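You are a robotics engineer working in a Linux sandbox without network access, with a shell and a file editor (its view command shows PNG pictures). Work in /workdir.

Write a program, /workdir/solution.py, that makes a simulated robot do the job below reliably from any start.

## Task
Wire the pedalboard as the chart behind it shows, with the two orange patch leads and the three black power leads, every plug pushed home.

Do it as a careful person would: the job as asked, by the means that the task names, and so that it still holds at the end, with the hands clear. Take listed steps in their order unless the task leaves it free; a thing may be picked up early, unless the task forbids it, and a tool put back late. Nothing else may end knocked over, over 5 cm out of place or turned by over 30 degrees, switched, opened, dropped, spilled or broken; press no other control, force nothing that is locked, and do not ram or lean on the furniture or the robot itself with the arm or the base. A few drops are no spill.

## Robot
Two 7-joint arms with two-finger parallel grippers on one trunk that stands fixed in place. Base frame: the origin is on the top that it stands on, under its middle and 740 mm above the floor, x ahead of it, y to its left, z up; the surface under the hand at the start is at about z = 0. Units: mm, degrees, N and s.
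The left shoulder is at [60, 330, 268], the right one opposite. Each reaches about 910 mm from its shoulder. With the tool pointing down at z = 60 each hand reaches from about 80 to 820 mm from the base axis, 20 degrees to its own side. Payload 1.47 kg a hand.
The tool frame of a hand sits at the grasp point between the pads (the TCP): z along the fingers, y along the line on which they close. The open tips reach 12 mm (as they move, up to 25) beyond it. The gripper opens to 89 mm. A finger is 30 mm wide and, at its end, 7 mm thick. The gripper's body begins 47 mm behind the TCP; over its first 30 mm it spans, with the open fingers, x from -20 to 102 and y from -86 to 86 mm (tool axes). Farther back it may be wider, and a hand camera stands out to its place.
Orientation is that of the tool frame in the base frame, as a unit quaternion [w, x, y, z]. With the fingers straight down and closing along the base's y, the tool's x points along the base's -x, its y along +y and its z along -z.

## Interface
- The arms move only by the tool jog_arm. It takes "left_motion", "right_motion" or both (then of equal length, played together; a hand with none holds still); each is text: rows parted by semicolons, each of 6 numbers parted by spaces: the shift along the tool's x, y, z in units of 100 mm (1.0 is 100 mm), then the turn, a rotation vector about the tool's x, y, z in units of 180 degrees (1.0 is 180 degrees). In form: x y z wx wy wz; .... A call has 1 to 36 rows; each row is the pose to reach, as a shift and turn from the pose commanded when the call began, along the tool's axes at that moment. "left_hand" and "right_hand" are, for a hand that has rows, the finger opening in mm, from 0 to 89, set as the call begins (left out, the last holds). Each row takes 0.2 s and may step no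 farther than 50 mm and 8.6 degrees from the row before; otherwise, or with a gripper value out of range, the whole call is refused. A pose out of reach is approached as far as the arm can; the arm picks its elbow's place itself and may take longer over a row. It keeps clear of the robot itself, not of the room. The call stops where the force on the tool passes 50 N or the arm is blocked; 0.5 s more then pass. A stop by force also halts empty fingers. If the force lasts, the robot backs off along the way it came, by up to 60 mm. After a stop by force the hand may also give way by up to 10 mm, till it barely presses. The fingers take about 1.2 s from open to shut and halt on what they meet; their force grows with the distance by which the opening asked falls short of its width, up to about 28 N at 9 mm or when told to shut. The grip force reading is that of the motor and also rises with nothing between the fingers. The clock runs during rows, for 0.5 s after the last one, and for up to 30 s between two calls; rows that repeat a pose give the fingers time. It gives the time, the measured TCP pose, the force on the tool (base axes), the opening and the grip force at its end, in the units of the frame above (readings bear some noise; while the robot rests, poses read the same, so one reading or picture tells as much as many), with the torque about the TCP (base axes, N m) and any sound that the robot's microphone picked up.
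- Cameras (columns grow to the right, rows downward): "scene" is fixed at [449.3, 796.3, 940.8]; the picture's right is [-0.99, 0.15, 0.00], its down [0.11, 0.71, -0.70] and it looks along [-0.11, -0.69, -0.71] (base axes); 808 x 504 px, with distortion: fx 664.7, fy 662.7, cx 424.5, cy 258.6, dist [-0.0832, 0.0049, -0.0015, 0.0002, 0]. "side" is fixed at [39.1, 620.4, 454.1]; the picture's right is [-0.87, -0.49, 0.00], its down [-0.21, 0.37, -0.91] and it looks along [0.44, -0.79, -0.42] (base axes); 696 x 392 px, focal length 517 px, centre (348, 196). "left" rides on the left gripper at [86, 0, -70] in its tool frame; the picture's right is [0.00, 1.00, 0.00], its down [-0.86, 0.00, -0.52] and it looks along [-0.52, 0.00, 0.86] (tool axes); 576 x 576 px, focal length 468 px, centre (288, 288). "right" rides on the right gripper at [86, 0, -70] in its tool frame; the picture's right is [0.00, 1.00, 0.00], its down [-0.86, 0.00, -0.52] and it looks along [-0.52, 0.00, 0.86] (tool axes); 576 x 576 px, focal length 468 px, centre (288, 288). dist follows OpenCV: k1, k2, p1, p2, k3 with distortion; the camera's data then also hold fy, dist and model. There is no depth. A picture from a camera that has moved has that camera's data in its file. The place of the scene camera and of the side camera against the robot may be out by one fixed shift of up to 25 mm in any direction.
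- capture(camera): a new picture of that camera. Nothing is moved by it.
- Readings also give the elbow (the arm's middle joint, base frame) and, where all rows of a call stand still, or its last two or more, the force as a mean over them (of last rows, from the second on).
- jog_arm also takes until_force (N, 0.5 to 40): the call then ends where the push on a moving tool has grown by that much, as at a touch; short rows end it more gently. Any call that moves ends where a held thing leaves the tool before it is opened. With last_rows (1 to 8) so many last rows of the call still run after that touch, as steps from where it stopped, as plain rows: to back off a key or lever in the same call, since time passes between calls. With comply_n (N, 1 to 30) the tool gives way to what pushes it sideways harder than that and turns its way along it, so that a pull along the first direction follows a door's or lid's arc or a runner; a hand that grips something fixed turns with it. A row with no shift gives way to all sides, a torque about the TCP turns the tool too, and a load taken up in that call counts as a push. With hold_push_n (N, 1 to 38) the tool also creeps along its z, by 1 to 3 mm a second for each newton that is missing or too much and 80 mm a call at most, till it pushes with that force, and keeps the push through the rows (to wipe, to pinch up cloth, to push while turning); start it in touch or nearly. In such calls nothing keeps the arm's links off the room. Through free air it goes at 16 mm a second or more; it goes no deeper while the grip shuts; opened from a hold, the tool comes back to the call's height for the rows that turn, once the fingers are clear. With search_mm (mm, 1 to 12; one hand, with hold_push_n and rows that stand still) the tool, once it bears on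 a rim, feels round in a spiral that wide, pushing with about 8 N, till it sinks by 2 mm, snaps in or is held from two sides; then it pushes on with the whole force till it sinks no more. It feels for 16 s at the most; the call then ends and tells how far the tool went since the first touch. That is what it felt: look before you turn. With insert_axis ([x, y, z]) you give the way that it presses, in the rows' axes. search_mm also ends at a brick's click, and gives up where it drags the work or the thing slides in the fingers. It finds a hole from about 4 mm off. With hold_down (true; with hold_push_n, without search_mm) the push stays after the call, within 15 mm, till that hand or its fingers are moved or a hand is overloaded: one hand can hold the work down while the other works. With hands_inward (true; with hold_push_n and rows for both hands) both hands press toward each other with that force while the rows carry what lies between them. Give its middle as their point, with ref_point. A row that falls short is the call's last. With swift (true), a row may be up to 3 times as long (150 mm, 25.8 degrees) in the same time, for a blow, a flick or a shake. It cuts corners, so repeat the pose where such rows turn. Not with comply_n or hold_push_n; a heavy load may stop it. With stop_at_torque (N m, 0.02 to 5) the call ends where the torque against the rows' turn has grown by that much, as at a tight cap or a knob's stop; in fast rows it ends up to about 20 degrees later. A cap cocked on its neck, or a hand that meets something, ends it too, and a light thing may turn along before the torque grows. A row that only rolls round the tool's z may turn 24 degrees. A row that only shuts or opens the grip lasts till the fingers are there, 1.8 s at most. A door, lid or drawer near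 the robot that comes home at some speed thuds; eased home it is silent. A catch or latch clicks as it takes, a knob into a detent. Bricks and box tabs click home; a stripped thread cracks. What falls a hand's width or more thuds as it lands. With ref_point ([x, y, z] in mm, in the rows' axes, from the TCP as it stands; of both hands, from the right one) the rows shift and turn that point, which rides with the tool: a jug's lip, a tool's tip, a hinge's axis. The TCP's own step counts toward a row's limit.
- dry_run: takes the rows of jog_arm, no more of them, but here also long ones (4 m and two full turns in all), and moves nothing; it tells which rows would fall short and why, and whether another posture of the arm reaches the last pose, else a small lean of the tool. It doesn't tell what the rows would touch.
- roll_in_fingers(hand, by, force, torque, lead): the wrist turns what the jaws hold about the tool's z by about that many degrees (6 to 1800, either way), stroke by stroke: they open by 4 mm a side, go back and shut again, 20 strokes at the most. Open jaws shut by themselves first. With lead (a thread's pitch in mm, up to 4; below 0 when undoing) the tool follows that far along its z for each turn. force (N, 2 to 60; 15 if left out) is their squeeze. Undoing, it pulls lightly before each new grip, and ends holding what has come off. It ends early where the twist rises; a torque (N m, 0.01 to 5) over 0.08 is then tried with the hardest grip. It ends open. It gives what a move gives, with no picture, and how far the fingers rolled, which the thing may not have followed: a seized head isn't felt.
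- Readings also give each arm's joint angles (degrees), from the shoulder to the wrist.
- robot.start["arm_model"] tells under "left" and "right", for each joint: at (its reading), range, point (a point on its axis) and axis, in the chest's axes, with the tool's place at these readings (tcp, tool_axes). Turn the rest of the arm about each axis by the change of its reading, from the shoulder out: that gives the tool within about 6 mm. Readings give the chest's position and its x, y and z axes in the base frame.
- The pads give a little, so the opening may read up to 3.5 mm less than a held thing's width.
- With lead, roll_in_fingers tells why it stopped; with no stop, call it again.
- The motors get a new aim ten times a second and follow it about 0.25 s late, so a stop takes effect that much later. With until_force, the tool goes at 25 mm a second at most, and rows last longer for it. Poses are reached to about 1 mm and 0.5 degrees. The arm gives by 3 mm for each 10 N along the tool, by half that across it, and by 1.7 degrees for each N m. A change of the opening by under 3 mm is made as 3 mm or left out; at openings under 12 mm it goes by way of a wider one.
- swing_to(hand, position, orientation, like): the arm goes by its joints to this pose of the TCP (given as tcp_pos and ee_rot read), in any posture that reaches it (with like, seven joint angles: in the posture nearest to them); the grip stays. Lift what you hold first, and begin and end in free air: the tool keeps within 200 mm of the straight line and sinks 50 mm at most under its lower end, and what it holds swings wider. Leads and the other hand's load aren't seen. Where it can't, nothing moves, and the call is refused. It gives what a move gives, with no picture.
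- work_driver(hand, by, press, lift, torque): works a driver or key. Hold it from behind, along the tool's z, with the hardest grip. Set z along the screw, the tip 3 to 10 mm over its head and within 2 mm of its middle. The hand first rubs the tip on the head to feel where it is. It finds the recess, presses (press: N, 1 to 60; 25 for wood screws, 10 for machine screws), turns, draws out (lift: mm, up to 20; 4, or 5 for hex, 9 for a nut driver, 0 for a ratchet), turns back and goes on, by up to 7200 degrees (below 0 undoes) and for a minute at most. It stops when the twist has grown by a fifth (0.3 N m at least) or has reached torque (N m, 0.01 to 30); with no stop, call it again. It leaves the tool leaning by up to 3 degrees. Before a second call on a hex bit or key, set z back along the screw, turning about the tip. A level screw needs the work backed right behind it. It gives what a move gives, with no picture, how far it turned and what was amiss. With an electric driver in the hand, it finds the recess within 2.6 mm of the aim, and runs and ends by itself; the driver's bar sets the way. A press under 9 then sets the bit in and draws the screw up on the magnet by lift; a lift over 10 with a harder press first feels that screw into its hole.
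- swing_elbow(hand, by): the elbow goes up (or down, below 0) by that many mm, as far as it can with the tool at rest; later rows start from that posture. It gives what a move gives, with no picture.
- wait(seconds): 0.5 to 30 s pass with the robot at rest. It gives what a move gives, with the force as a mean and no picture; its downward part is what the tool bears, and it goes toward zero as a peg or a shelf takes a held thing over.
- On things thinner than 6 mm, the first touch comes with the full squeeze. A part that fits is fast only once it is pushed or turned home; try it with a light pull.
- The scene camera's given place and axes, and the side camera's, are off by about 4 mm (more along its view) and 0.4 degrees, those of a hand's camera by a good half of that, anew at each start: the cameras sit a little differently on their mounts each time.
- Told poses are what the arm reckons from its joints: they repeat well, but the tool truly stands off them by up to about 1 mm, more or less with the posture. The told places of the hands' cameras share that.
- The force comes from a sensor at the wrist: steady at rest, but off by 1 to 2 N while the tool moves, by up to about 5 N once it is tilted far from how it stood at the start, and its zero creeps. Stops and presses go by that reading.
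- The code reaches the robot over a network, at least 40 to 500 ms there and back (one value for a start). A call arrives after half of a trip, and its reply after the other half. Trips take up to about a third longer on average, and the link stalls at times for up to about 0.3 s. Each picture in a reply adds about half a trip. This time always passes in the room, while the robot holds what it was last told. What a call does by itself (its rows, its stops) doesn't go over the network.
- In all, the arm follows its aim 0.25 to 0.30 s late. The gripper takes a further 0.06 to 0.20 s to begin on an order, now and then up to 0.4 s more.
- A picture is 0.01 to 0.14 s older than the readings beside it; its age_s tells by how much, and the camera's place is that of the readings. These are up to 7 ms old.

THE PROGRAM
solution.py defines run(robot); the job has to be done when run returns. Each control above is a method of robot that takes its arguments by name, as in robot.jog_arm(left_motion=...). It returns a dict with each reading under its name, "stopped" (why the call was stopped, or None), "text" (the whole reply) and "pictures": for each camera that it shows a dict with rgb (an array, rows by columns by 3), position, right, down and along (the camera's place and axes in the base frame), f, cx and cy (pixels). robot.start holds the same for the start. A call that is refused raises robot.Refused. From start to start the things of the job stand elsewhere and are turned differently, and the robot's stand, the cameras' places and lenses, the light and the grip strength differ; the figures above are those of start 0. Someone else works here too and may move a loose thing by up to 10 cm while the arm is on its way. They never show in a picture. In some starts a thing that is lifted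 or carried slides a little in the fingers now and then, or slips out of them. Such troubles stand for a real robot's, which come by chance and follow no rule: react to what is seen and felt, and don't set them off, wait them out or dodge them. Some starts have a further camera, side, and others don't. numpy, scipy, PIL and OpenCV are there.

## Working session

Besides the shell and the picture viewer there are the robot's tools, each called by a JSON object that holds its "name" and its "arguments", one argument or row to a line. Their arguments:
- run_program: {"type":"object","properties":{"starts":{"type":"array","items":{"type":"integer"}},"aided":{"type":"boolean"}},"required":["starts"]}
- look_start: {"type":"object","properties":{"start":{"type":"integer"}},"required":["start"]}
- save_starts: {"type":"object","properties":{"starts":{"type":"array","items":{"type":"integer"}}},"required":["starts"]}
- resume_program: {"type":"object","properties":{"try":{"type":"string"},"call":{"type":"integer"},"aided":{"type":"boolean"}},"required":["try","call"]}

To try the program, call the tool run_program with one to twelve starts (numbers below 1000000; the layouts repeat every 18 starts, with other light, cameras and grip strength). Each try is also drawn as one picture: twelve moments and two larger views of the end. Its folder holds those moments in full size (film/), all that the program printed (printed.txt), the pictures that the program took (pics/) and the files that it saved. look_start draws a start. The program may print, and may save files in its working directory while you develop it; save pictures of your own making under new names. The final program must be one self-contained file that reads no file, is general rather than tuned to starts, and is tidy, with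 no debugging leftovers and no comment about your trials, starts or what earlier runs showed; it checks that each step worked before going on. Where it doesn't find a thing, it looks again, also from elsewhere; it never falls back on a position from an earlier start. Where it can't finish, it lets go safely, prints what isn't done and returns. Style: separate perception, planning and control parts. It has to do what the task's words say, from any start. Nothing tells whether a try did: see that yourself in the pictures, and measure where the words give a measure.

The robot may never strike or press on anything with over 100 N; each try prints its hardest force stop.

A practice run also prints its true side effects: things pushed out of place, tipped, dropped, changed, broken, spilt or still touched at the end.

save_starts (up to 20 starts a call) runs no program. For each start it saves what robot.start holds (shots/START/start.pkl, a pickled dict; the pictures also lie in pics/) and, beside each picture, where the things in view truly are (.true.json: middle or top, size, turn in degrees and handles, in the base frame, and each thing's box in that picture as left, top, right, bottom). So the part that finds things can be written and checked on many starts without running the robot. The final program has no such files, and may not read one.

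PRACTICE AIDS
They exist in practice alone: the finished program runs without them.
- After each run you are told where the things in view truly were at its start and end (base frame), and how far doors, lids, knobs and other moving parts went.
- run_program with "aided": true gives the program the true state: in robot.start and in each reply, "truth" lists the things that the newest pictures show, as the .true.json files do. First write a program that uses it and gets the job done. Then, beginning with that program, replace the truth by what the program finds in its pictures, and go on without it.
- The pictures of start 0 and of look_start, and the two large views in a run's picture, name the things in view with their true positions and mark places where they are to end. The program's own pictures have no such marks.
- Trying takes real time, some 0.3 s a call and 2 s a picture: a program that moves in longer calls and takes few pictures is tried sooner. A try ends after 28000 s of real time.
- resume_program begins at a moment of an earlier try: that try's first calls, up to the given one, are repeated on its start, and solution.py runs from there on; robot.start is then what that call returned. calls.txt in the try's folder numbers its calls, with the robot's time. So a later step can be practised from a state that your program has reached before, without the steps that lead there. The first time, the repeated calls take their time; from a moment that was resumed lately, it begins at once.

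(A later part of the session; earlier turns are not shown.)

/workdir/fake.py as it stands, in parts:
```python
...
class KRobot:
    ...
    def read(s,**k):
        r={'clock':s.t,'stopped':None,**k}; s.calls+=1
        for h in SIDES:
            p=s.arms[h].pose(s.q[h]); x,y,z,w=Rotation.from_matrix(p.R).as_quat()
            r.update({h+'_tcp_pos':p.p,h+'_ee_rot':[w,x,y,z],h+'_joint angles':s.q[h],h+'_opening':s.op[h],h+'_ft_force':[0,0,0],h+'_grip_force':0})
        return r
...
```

{"name": "run_program", "arguments": {
  "starts": [57,58,63]
}}

```text
start 57: the program ran to its end; ended at 1069 s after 629 calls; force stops 0; side effects: none; picture: runs/044_start57/film.png
truly, at the start (base frame, mm): orange patch lead middle [251.0, -238.0, 3.0]; orange patch plug middle [169.0, -177.0, 7.0], turned -106.0 degrees; orange patch plug middle [160.0, -212.0, 7.0], turned -106.0 degrees; orange patch lead middle [438.0, -382.0, 3.0]; orange patch plug middle [337.0, -394.0, 7.0], turned -73.0 degrees; orange patch plug middle [348.0, -428.0, 7.0], turned -73.0 degrees; black power lead middle [354.0, 117.0, 3.0]; black power plug middle [249.0, 135.0, 6.0], turned -90.0 degrees; black power plug middle [249.0, 100.0, 6.0], turned -90.0 degrees; black power lead middle [525.0, 227.0, 3.0]; black power plug middle [419.0, 226.0, 6.0], turned -80.0 degrees; black power plug middle [425.0, 190.0, 6.0], turned -80.0 degrees; black power lead middle [295.0, 200.0, 3.0]; black power plug middle [225.0, 279.0, 6.0], turned -129.0 degrees; black power plug middle [202.0, 251.0, 6.0], turned -129.0 degrees; wiring chart middle [635.0, -132.0, 133.0], turned -93.0 degrees
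truly, at the end (base frame, mm): orange patch lead middle [360.0, -30.0, 121.0]; orange patch plug middle [398.0, -50.0, 72.0], turned -14.0 degrees; orange patch plug middle [398.0, -2.0, 72.0], turned 167.0 degrees; orange patch lead middle [354.0, -142.0, 130.0]; orange patch plug middle [398.0, -158.0, 72.0], turned 29.0 degrees; orange patch plug middle [398.0, -110.0, 72.0], turned -173.0 degrees; black power lead middle [386.0, -97.0, 130.0]; black power plug middle [398.0, -188.0, 78.0], turned 35.0 degrees; black power plug middle [467.0, -35.0, 88.0], turned -134.0 degrees; black power lead middle [387.0, -66.0, 131.0]; black power plug middle [467.0, -125.0, 88.0], turned 33.0 degrees; black power plug middle [398.0, 28.0, 78.0], turned -125.0 degrees; black power lead middle [390.0, -108.0, 98.0]; black power plug middle [467.0, -80.0, 88.0], turned 35.0 degrees; black power plug middle [398.0, -80.0, 78.0], turned -114.0 degrees; white shipping box lid flap middle [370.0, 367.0, 2.0], turned to 0.0 degrees (shut 90.0, open 0.0)
truly, parts that move: white shipping box lid flap turns from 90 (shut) to 0 (open) degrees: 0 at the start, 0 to 0 on the way, 0 at the end
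42 s: the board is at [398.  -79.4  64.5], the wall at y = -485
63 s: the right hand has taken up the orange patch lead
119 s: the left hand has a plug upright
168 s: the right hand has a plug upright
206 s: TUNER OUT is plugged
245 s: FUZZ IN is plugged
280 s: the left hand has taken up the black power lead
347 s: the right hand has a plug upright
394 s: the left hand has a plug upright
421 s: supply 12V is plugged
460 s: FUZZ 12V is plugged
498 s: the right hand has taken up the orange patch lead
539 s: the left hand has a plug upright
576 s: the right hand has a plug upright
609 s: FUZZ OUT is plugged
650 s: ECHO IN is plugged
683 s: the left hand has taken up the black power lead
751 s: the right hand has a plug upright
790 s: the left hand has a plug upright
825 s: supply 9V is plugged
864 s: TUNER 9V is plugged
898 s: the left hand has taken up the black power lead
943 s: the right hand has a plug upright
982 s: the left hand has a plug upright
1014 s: supply 18V is plugged
1053 s: ECHO 18V is plugged

start 58: the program ran to its end; ended at 987 s after 626 calls; force stops 0; side effects: none; picture: runs/044_start58/film.png
truly, at the start (base frame, mm): orange patch lead middle [286.0, -315.0, 3.0]; orange patch plug middle [210.0, -249.0, 7.0], turned -121.0 degrees; orange patch plug middle [192.0, -280.0, 7.0], turned -121.0 degrees; orange patch lead middle [350.0, -381.0, 3.0]; orange patch plug middle [249.0, -382.0, 7.0], turned -79.0 degrees; orange patch plug middle [256.0, -417.0, 7.0], turned -79.0 degrees; black power lead middle [292.0, 103.0, 3.0]; black power plug middle [201.0, 135.0, 6.0], turned -120.0 degrees; black power plug middle [183.0, 104.0, 6.0], turned -120.0 degrees; black power lead middle [412.0, 205.0, 3.0]; black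 power plug middle [306.0, 221.0, 6.0], turned -89.0 degrees; black power plug middle [307.0, 185.0, 6.0], turned -89.0 degrees; black power lead middle [310.0, 245.0, 3.0]; black power plug middle [219.0, 278.0, 6.0], turned -119.0 degrees; black power plug middle [202.0, 247.0, 6.0], turned -119.0 degrees; white shipping box lid flap middle [370.0, 367.0, 2.0], turned to 0.0 degrees (shut 90.0, open 0.0)
truly, at the end (base frame, mm): orange patch lead middle [355.0, -34.0, 131.0]; orange patch plug middle [398.0, -50.0, 72.0], turned 38.0 degrees; orange patch plug middle [398.0, -2.0, 72.0], turned -176.0 degrees; orange patch lead middle [355.0, -138.0, 135.0]; orange patch plug middle [398.0, -158.0, 72.0], turned 29.0 degrees; orange patch plug middle [398.0, -110.0, 72.0], turned -172.0 degrees; black power lead middle [390.0, -104.0, 97.0]; black power plug middle [466.0, -80.0, 88.0], turned 69.0 degrees; black power plug middle [398.0, -79.0, 78.0], turned -87.0 degrees; black power lead middle [387.0, -68.0, 134.0]; black power plug middle [467.0, -125.0, 89.0], turned 42.0 degrees; black power plug middle [398.0, 28.0, 78.0], turned -119.0 degrees; black power lead middle [405.0, -117.0, 131.0]; black power plug middle [398.0, -189.0, 78.0], turned 62.0 degrees; black power plug middle [467.0, -35.0, 88.0], turned -75.0 degrees; white shipping box lid flap middle [370.0, 367.0, 2.0], turned to 0.0 degrees (shut 90.0, open 0.0)
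truly, parts that move: white shipping box lid flap turns from 90 (shut) to 0 (open) degrees: 0 at the start, 0 to 0 on the way, 0 at the end
39 s: the board is at [398.3 -80.6  64.3], the wall at y = -487
57 s: the right hand has taken up the orange patch lead
119 s: the left hand has a plug upright
156 s: the right hand has a plug upright
197 s: TUNER OUT is plugged
237 s: FUZZ IN is plugged
269 s: the left hand has taken up the black power lead
304 s: the right hand has a plug upright
360 s: the left hand has a plug upright
385 s: supply 12V is plugged
417 s: FUZZ 12V is plugged
448 s: the right hand has taken up the orange patch lead
482 s: the left hand has a plug upright
520 s: the right hand has a plug upright
551 s: FUZZ OUT is plugged
591 s: ECHO IN is plugged
622 s: the left hand has taken up the black power lead
683 s: the right hand has a plug upright
719 s: the left hand has a plug upright
749 s: supply 9V is plugged
783 s: TUNER 9V is plugged
815 s: the left hand has taken up the black power lead
852 s: the right hand has a plug upright
888 s: the left hand has a plug upright
937 s: supply 18V is plugged
971 s: ECHO 18V is plugged

start 63: the program ran to its end; ended at 959 s after 597 calls; force stops 0; side effects: none; picture: runs/044_start63/film.png
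truly, at the start (base frame, mm): orange patch lead middle [259.0, -369.0, 4.0]; orange patch plug middle [177.0, -311.0, 7.0], turned -102.0 degrees; orange patch plug middle [170.0, -346.0, 7.0], turned -102.0 degrees; orange patch lead middle [350.0, -561.0, 3.0]; orange patch plug middle [264.0, -508.0, 7.0], turned -112.0 degrees; orange patch plug middle [251.0, -541.0, 7.0], turned -112.0 degrees; black power lead middle [422.0, 62.0, 3.0]; black power plug middle [315.0, 56.0, 6.0], turned -78.0 degrees; black power plug middle [323.0, 21.0, 6.0], turned -78.0 degrees; black power lead middle [282.0, 80.0, 3.0]; black power plug middle [179.0, 53.0, 6.0], turned -66.0 degrees; black power plug middle [194.0, 20.0, 6.0], turned -66.0 degrees; black power lead middle [266.0, 246.0, 4.0]; black power plug middle [164.0, 210.0, 6.0], turned -57.0 degrees; black power plug middle [184.0, 180.0, 6.0], turned -57.0 degrees; wiring chart middle [586.0, -166.0, 133.0], turned -90.0 degrees
truly, at the end (base frame, mm): orange patch lead middle [377.0, -143.0, 128.0]; orange patch plug middle [348.0, -102.0, 72.0], turned -176.0 degrees; orange patch plug middle [348.0, -150.0, 72.0], turned -49.0 degrees; orange patch lead middle [305.0, -241.0, 136.0]; orange patch plug middle [348.0, -258.0, 72.0], turned 30.0 degrees; orange patch plug middle [348.0, -210.0, 72.0], turned -177.0 degrees; black power lead middle [424.0, -133.0, 105.0]; black power plug middle [348.0, -72.0, 78.0], turned -176.0 degrees; black power plug middle [417.0, -225.0, 88.0], turned 8.0 degrees; black power lead middle [337.0, -202.0, 98.0]; black power plug middle [416.0, -180.0, 88.0], turned 33.0 degrees; black power plug middle [348.0, -180.0, 78.0], turned -130.0 degrees; black power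 lead middle [343.0, -196.0, 134.0]; black power plug middle [348.0, -288.0, 78.0], turned 25.0 degrees; black power plug middle [417.0, -135.0, 88.0], turned -125.0 degrees; white shipping box lid flap middle [320.0, 267.0, 2.0], turned to -0.0 degrees (shut 90.0, open 0.0)
truly, parts that move: white shipping box lid flap turns from 90 (shut) to 0 (open) degrees: -0 at the start, -0 to -0 on the way, -0 at the end
42 s: the board is at [ 348.7 -179.8   64.6], the wall at y = -588
62 s: the right hand has taken up the orange patch lead
141 s: the left hand has a plug upright
176 s: the right hand has a plug upright
210 s: TUNER OUT is plugged
255 s: FUZZ IN is plugged
289 s: the left hand has taken up the black power lead
326 s: the right hand has a plug upright
362 s: the left hand has a plug upright
386 s: supply 12V is plugged
418 s: FUZZ 12V is plugged
449 s: the right hand has taken up the orange patch lead
490 s: the left hand has a plug upright
526 s: the right hand has a plug upright
559 s: FUZZ OUT is plugged
600 s: ECHO IN is plugged
633 s: the left hand has taken up the black power lead
671 s: the right hand has a plug upright
705 s: the left hand has a plug upright
739 s: supply 9V is plugged
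773 s: TUNER 9V is plugged
807 s: the left hand has taken up the black power lead
844 s: the right hand has a plug upright
880 s: the left hand has a plug upright
908 s: supply 18V is plugged
944 s: ECHO 18V is plugged
```

```bash
cd /workdir; md5sum solution.py
```

```text
602204b4cc01295ba70a6aa2dc922cab  solution.py
```

{"name": "run_program", "arguments": {
  "starts": [86,66,85]
}}

```text
start 86: the program ran to its end; ended at 955 s after 605 calls; force stops 0; side effects: none; picture: runs/045_start86/film.png
truly, at the start (base frame, mm): orange patch lead middle [495.0, -344.0, 3.0]; orange patch plug middle [405.0, -298.0, 7.0], turned -107.0 degrees; orange patch plug middle [394.0, -333.0, 7.0], turned -107.0 degrees; orange patch lead middle [273.0, -357.0, 3.0]; orange patch plug middle [193.0, -296.0, 7.0], turned -117.0 degrees; orange patch plug middle [176.0, -328.0, 7.0], turned -117.0 degrees; black power lead middle [250.0, 81.0, 3.0]; black power plug middle [171.0, 92.0, 6.0], turned -126.0 degrees; black power plug middle [150.0, 64.0, 6.0], turned -126.0 degrees; black power lead middle [379.0, 203.0, 3.0]; black power plug middle [273.0, 215.0, 6.0], turned -87.0 degrees; black power plug middle [275.0, 179.0, 6.0], turned -87.0 degrees; black power lead middle [279.0, 305.0, 3.0]; black power plug middle [173.0, 292.0, 6.0], turned -73.0 degrees; black power plug middle [183.0, 258.0, 6.0], turned -73.0 degrees; wiring chart middle [625.0, -117.0, 133.0], turned -91.0 degrees
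truly, at the end (base frame, mm): orange patch lead middle [359.0, -35.0, 144.0]; orange patch plug middle [398.0, -50.0, 72.0], turned 28.0 degrees; orange patch plug middle [398.0, -2.0, 72.0], turned -171.0 degrees; orange patch lead middle [354.0, -139.0, 131.0]; orange patch plug middle [398.0, -158.0, 72.0], turned 36.0 degrees; orange patch plug middle [398.0, -110.0, 72.0], turned -175.0 degrees; black power lead middle [469.0, -43.0, 107.0]; black power plug middle [467.0, -125.0, 88.0], turned -170.0 degrees; black power plug middle [398.0, 28.0, 78.0], turned 42.0 degrees; black power lead middle [388.0, -103.0, 99.0]; black power plug middle [467.0, -80.0, 88.0], turned 34.0 degrees; black power plug middle [398.0, -80.0, 78.0], turned -122.0 degrees; black power lead middle [389.0, -95.0, 132.0]; black power plug middle [398.0, -188.0, 78.0], turned 31.0 degrees; black power plug middle [467.0, -34.0, 89.0], turned -130.0 degrees; white shipping box lid flap middle [370.0, 367.0, 2.0], turned to 0.0 degrees (shut 90.0, open 0.0)
truly, parts that move: white shipping box lid flap turns from 90 (shut) to 0 (open) degrees: 0 at the start, 0 to 0 on the way, 0 at the end
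36 s: the board is at [397.8 -79.2  64.5], the wall at y = -485
54 s: the right hand has taken up the orange patch lead
89 s: the left hand has a plug upright
126 s: the right hand has a plug upright
159 s: TUNER OUT is plugged
197 s: FUZZ IN is plugged
227 s: the left hand has taken up the black power lead
262 s: the right hand has a plug upright
297 s: the left hand has a plug upright
321 s: supply 12V is plugged
353 s: FUZZ 12V is plugged
384 s: the right hand has taken up the orange patch lead
426 s: the left hand has a plug upright
464 s: the right hand has a plug upright
497 s: FUZZ OUT is plugged
546 s: ECHO IN is plugged
578 s: the left hand has taken up the black power lead
612 s: the right hand has a plug upright
649 s: the left hand has a plug upright
676 s: supply 9V is plugged
711 s: TUNER 9V is plugged
743 s: the left hand has taken up the black power lead
816 s: the right hand has a plug upright
876 s: the left hand has a plug upright
904 s: supply 18V is plugged
938 s: ECHO 18V is plugged

start 66: the program ran to its end; ended at 997 s after 604 calls; force stops 0; side effects: none; picture: runs/045_start66/film.png
truly, at the start (base frame, mm): orange patch lead middle [274.0, -265.0, 3.0]; orange patch plug middle [172.0, -262.0, 7.0], turned -75.0 degrees; orange patch plug middle [181.0, -296.0, 7.0], turned -75.0 degrees; orange patch lead middle [440.0, -404.0, 3.0]; orange patch plug middle [339.0, -410.0, 7.0], turned -77.0 degrees; orange patch plug middle [347.0, -445.0, 7.0], turned -77.0 degrees; black power lead middle [494.0, 86.0, 22.0]; black power plug middle [420.0, 158.0, 6.0], turned -121.0 degrees; black power plug middle [401.0, 127.0, 6.0], turned -120.0 degrees; black power lead middle [347.0, 173.0, 3.0]; black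 power plug middle [245.0, 145.0, 6.0], turned -65.0 degrees; black power plug middle [260.0, 112.0, 6.0], turned -65.0 degrees; black power lead middle [275.0, 253.0, 3.0]; black power plug middle [172.0, 226.0, 6.0], turned -66.0 degrees; black power plug middle [186.0, 193.0, 6.0], turned -66.0 degrees; white shipping box lid flap middle [370.0, 367.0, 2.0], turned to 0.0 degrees (shut 90.0, open 0.0)
truly, at the end (base frame, mm): orange patch lead middle [437.0, -44.0, 129.0]; orange patch plug middle [398.0, -2.0, 72.0], turned -156.0 degrees; orange patch plug middle [398.0, -50.0, 72.0], turned -8.0 degrees; orange patch lead middle [354.0, -137.0, 123.0]; orange patch plug middle [398.0, -158.0, 72.0], turned 35.0 degrees; orange patch plug middle [398.0, -110.0, 72.0], turned -178.0 degrees; black power lead middle [382.0, -61.0, 126.0]; black power plug middle [467.0, -125.0, 88.0], turned 49.0 degrees; black power plug middle [398.0, 28.0, 78.0], turned -116.0 degrees; black power lead middle [387.0, -90.0, 99.0]; black power plug middle [467.0, -80.0, 88.0], turned 29.0 degrees; black power plug middle [398.0, -80.0, 78.0], turned -112.0 degrees; black power lead middle [388.0, -94.0, 127.0]; black power plug middle [398.0, -188.0, 78.0], turned 35.0 degrees; black power plug middle [467.0, -34.0, 88.0], turned -149.0 degrees; white shipping box lid flap middle [370.0, 367.0, 2.0], turned to 0.0 degrees (shut 90.0, open 0.0)
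truly, parts that move: white shipping box lid flap turns from 90 (shut) to 0 (open) degrees: 0 at the start, 0 to 0 on the way, 0 at the end
43 s: the board is at [398.  -79.2  64.5], the wall at y = -487
64 s: the right hand has taken up the orange patch lead
130 s: the left hand has a plug upright
168 s: the right hand has a plug upright
206 s: TUNER OUT is plugged
243 s: FUZZ IN is plugged
275 s: the left hand has taken up the black power lead
312 s: the right hand has a plug upright
351 s: the left hand has a plug upright
374 s: supply 12V is plugged
410 s: FUZZ 12V is plugged
444 s: the right hand has taken up the orange patch lead
487 s: the left hand has a plug upright
527 s: the right hand has a plug upright
562 s: FUZZ OUT is plugged
604 s: ECHO IN is plugged
638 s: the left hand has taken up the black power lead
677 s: the right hand has a plug upright
718 s: the left hand has a plug upright
750 s: supply 9V is plugged
788 s: TUNER 9V is plugged
822 s: the left hand has taken up the black power lead
868 s: the right hand has a plug upright
906 s: the left hand has a plug upright
946 s: supply 18V is plugged
982 s: ECHO 18V is plugged

start 85: the program ran to its end; ended at 1218 s after 639 calls; force stops 0; side effects: none; picture: runs/045_start85/film.png
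truly, at the start (base frame, mm): orange patch lead middle [479.0, -311.0, 3.0]; orange patch plug middle [384.0, -279.0, 7.0], turned -99.0 degrees; orange patch plug middle [379.0, -314.0, 7.0], turned -99.0 degrees; orange patch lead middle [414.0, -467.0, 3.0]; orange patch plug middle [334.0, -411.0, 7.0], turned -121.0 degrees; orange patch plug middle [316.0, -441.0, 7.0], turned -121.0 degrees; black power lead middle [255.0, 66.0, 4.0]; black power plug middle [189.0, 61.0, 6.0], turned -129.0 degrees; black power plug middle [166.0, 33.0, 6.0], turned -129.0 degrees; black power lead middle [358.0, 113.0, 3.0]; black power plug middle [262.0, 150.0, 6.0], turned -111.0 degrees; black power plug middle [250.0, 116.0, 6.0], turned -110.0 degrees; black power lead middle [372.0, 341.0, 4.0]; black power plug middle [269.0, 310.0, 6.0], turned -58.0 degrees; black power plug middle [288.0, 279.0, 6.0], turned -58.0 degrees; wiring chart middle [648.0, -103.0, 133.0], turned -90.0 degrees
truly, at the end (base frame, mm): orange patch lead middle [433.0, -52.0, 130.0]; orange patch plug middle [398.0, -2.0, 72.0], turned -148.0 degrees; orange patch plug middle [398.0, -50.0, 72.0], turned 16.0 degrees; orange patch lead middle [357.0, -146.0, 135.0]; orange patch plug middle [398.0, -158.0, 72.0], turned 46.0 degrees; orange patch plug middle [398.0, -110.0, 72.0], turned -156.0 degrees; black power lead middle [436.0, -71.0, 119.0]; black power plug middle [467.0, -125.0, 88.0], turned -156.0 degrees; black power plug middle [398.0, 28.0, 78.0], turned -135.0 degrees; black power lead middle [388.0, -106.0, 101.0]; black power plug middle [467.0, -80.0, 88.0], turned 65.0 degrees; black power plug middle [398.0, -80.0, 78.0], turned -108.0 degrees; black power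 lead middle [387.0, -94.0, 132.0]; black power plug middle [398.0, -188.0, 78.0], turned 22.0 degrees; black power plug middle [467.0, -35.0, 88.0], turned -131.0 degrees; white shipping box lid flap middle [370.0, 367.0, 2.0], turned to -0.0 degrees (shut 90.0, open 0.0)
truly, parts that move: white shipping box lid flap turns from 90 (shut) to 0 (open) degrees: -0 at the start, -0 to -0 on the way, -0 at the end
46 s: the board is at [397.1 -80.   64.6], the wall at y = -486
70 s: the right hand has taken up the orange patch lead
143 s: the left hand has a plug upright
193 s: the right hand has a plug upright
236 s: TUNER OUT is plugged
281 s: FUZZ IN is plugged
318 s: the left hand has taken up the black power lead
378 s: the right hand has a plug upright
422 s: the left hand has a plug upright
454 s: supply 12V is plugged
494 s: FUZZ 12V is plugged
532 s: the right hand has taken up the orange patch lead
582 s: the left hand has a plug upright
627 s: the right hand has a plug upright
666 s: FUZZ OUT is plugged
716 s: ECHO IN is plugged
752 s: the left hand has taken up the black power lead
793 s: the right hand has a plug upright
836 s: the left hand has a plug upright
875 s: supply 9V is plugged
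915 s: TUNER 9V is plugged
951 s: the left hand has taken up the black power lead
1039 s: the right hand has a plug upright
1116 s: the left hand has a plug upright
1156 s: supply 18V is plugged
1199 s: ECHO 18V is plugged
```

```bash
cd /workdir && md5sum solution.py && wc -l solution.py && python3 -c "import ast;ast.parse(open('solution.py').read());print('parses')" && grep -nE "open\(|truth|pickle|imwrite|\.save\(" solution.py; ls -d runs/04[3-5]*; for d in runs/04[3-5]_*; do echo "== $d"; tail -n 3 $d/printed.txt; done
```

```text
602204b4cc01295ba70a6aa2dc922cab  solution.py
1969 solution.py
parses
runs/043_start1800
runs/043_start53
runs/043_start60
runs/043_start62
runs/044_start57
runs/044_start58
runs/044_start63
runs/045_start66
runs/045_start85
runs/045_start86
== runs/043_start1800
858 s: the left hand has a plug upright
886 s: supply 18V is plugged
921 s: ECHO 18V is plugged
== runs/043_start53
860 s: the left hand has a plug upright
889 s: supply 18V is plugged
924 s: ECHO 18V is plugged
== runs/043_start60
982 s: the left hand has a plug upright
1012 s: supply 18V is plugged
1048 s: ECHO 18V is plugged
== runs/043_start62
888 s: the left hand has a plug upright
916 s: supply 18V is plugged
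948 s: ECHO 18V is plugged
== runs/044_start57
982 s: the left hand has a plug upright
1014 s: supply 18V is plugged
1053 s: ECHO 18V is plugged
== runs/044_start58
888 s: the left hand has a plug upright
937 s: supply 18V is plugged
971 s: ECHO 18V is plugged
== runs/044_start63
880 s: the left hand has a plug upright
908 s: supply 18V is plugged
944 s: ECHO 18V is plugged
== runs/045_start66
906 s: the left hand has a plug upright
946 s: supply 18V is plugged
982 s: ECHO 18V is plugged
== runs/045_start85
1116 s: the left hand has a plug upright
1156 s: supply 18V is plugged
1199 s: ECHO 18V is plugged
== runs/045_start86
876 s: the left hand has a plug upright
904 s: supply 18V is plugged
938 s: ECHO 18V is plugged
```

View /workdir/runs/045_start85/film.png

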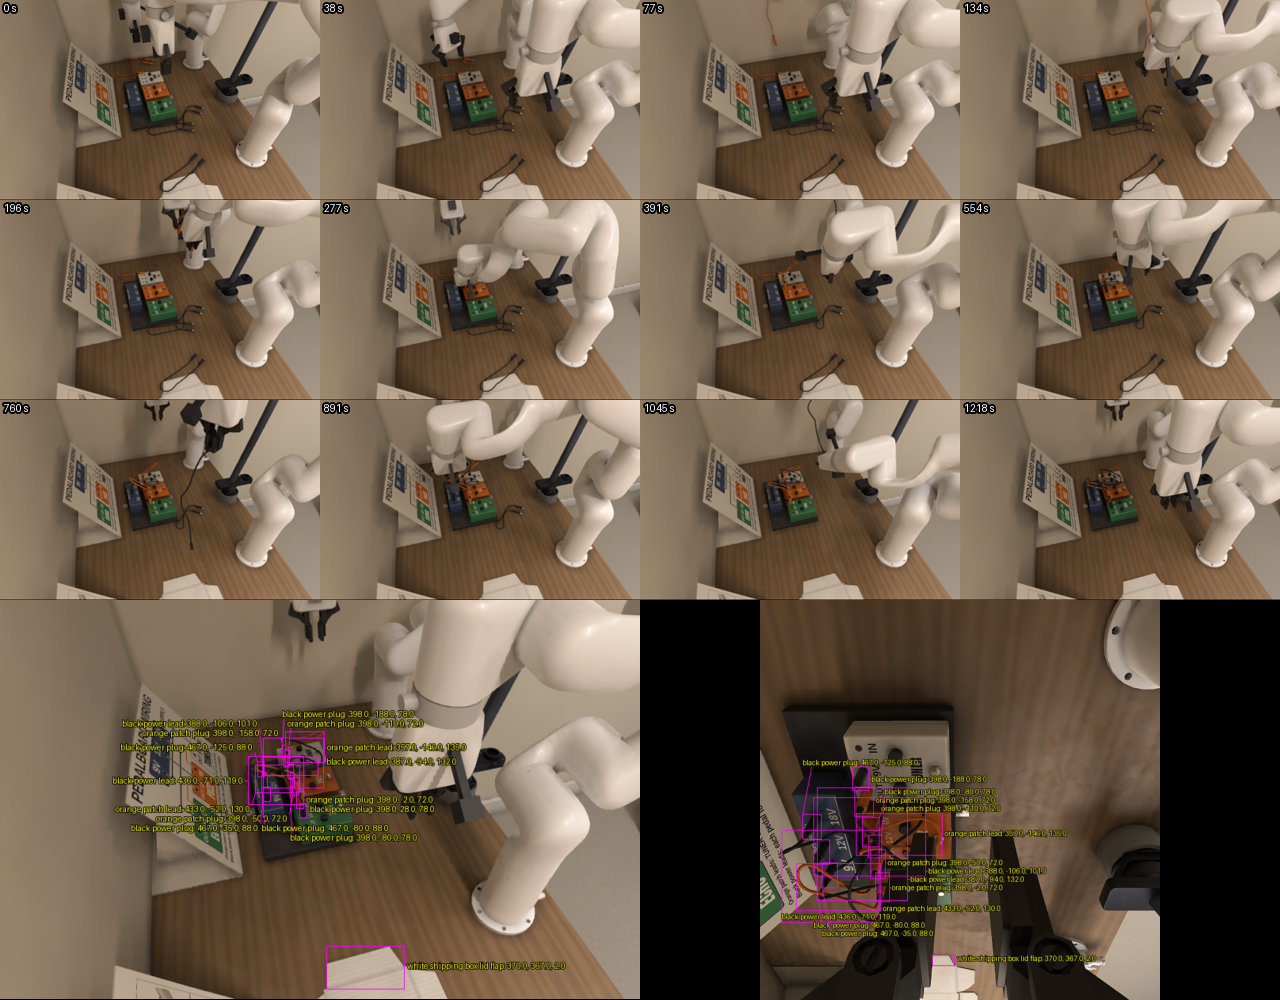

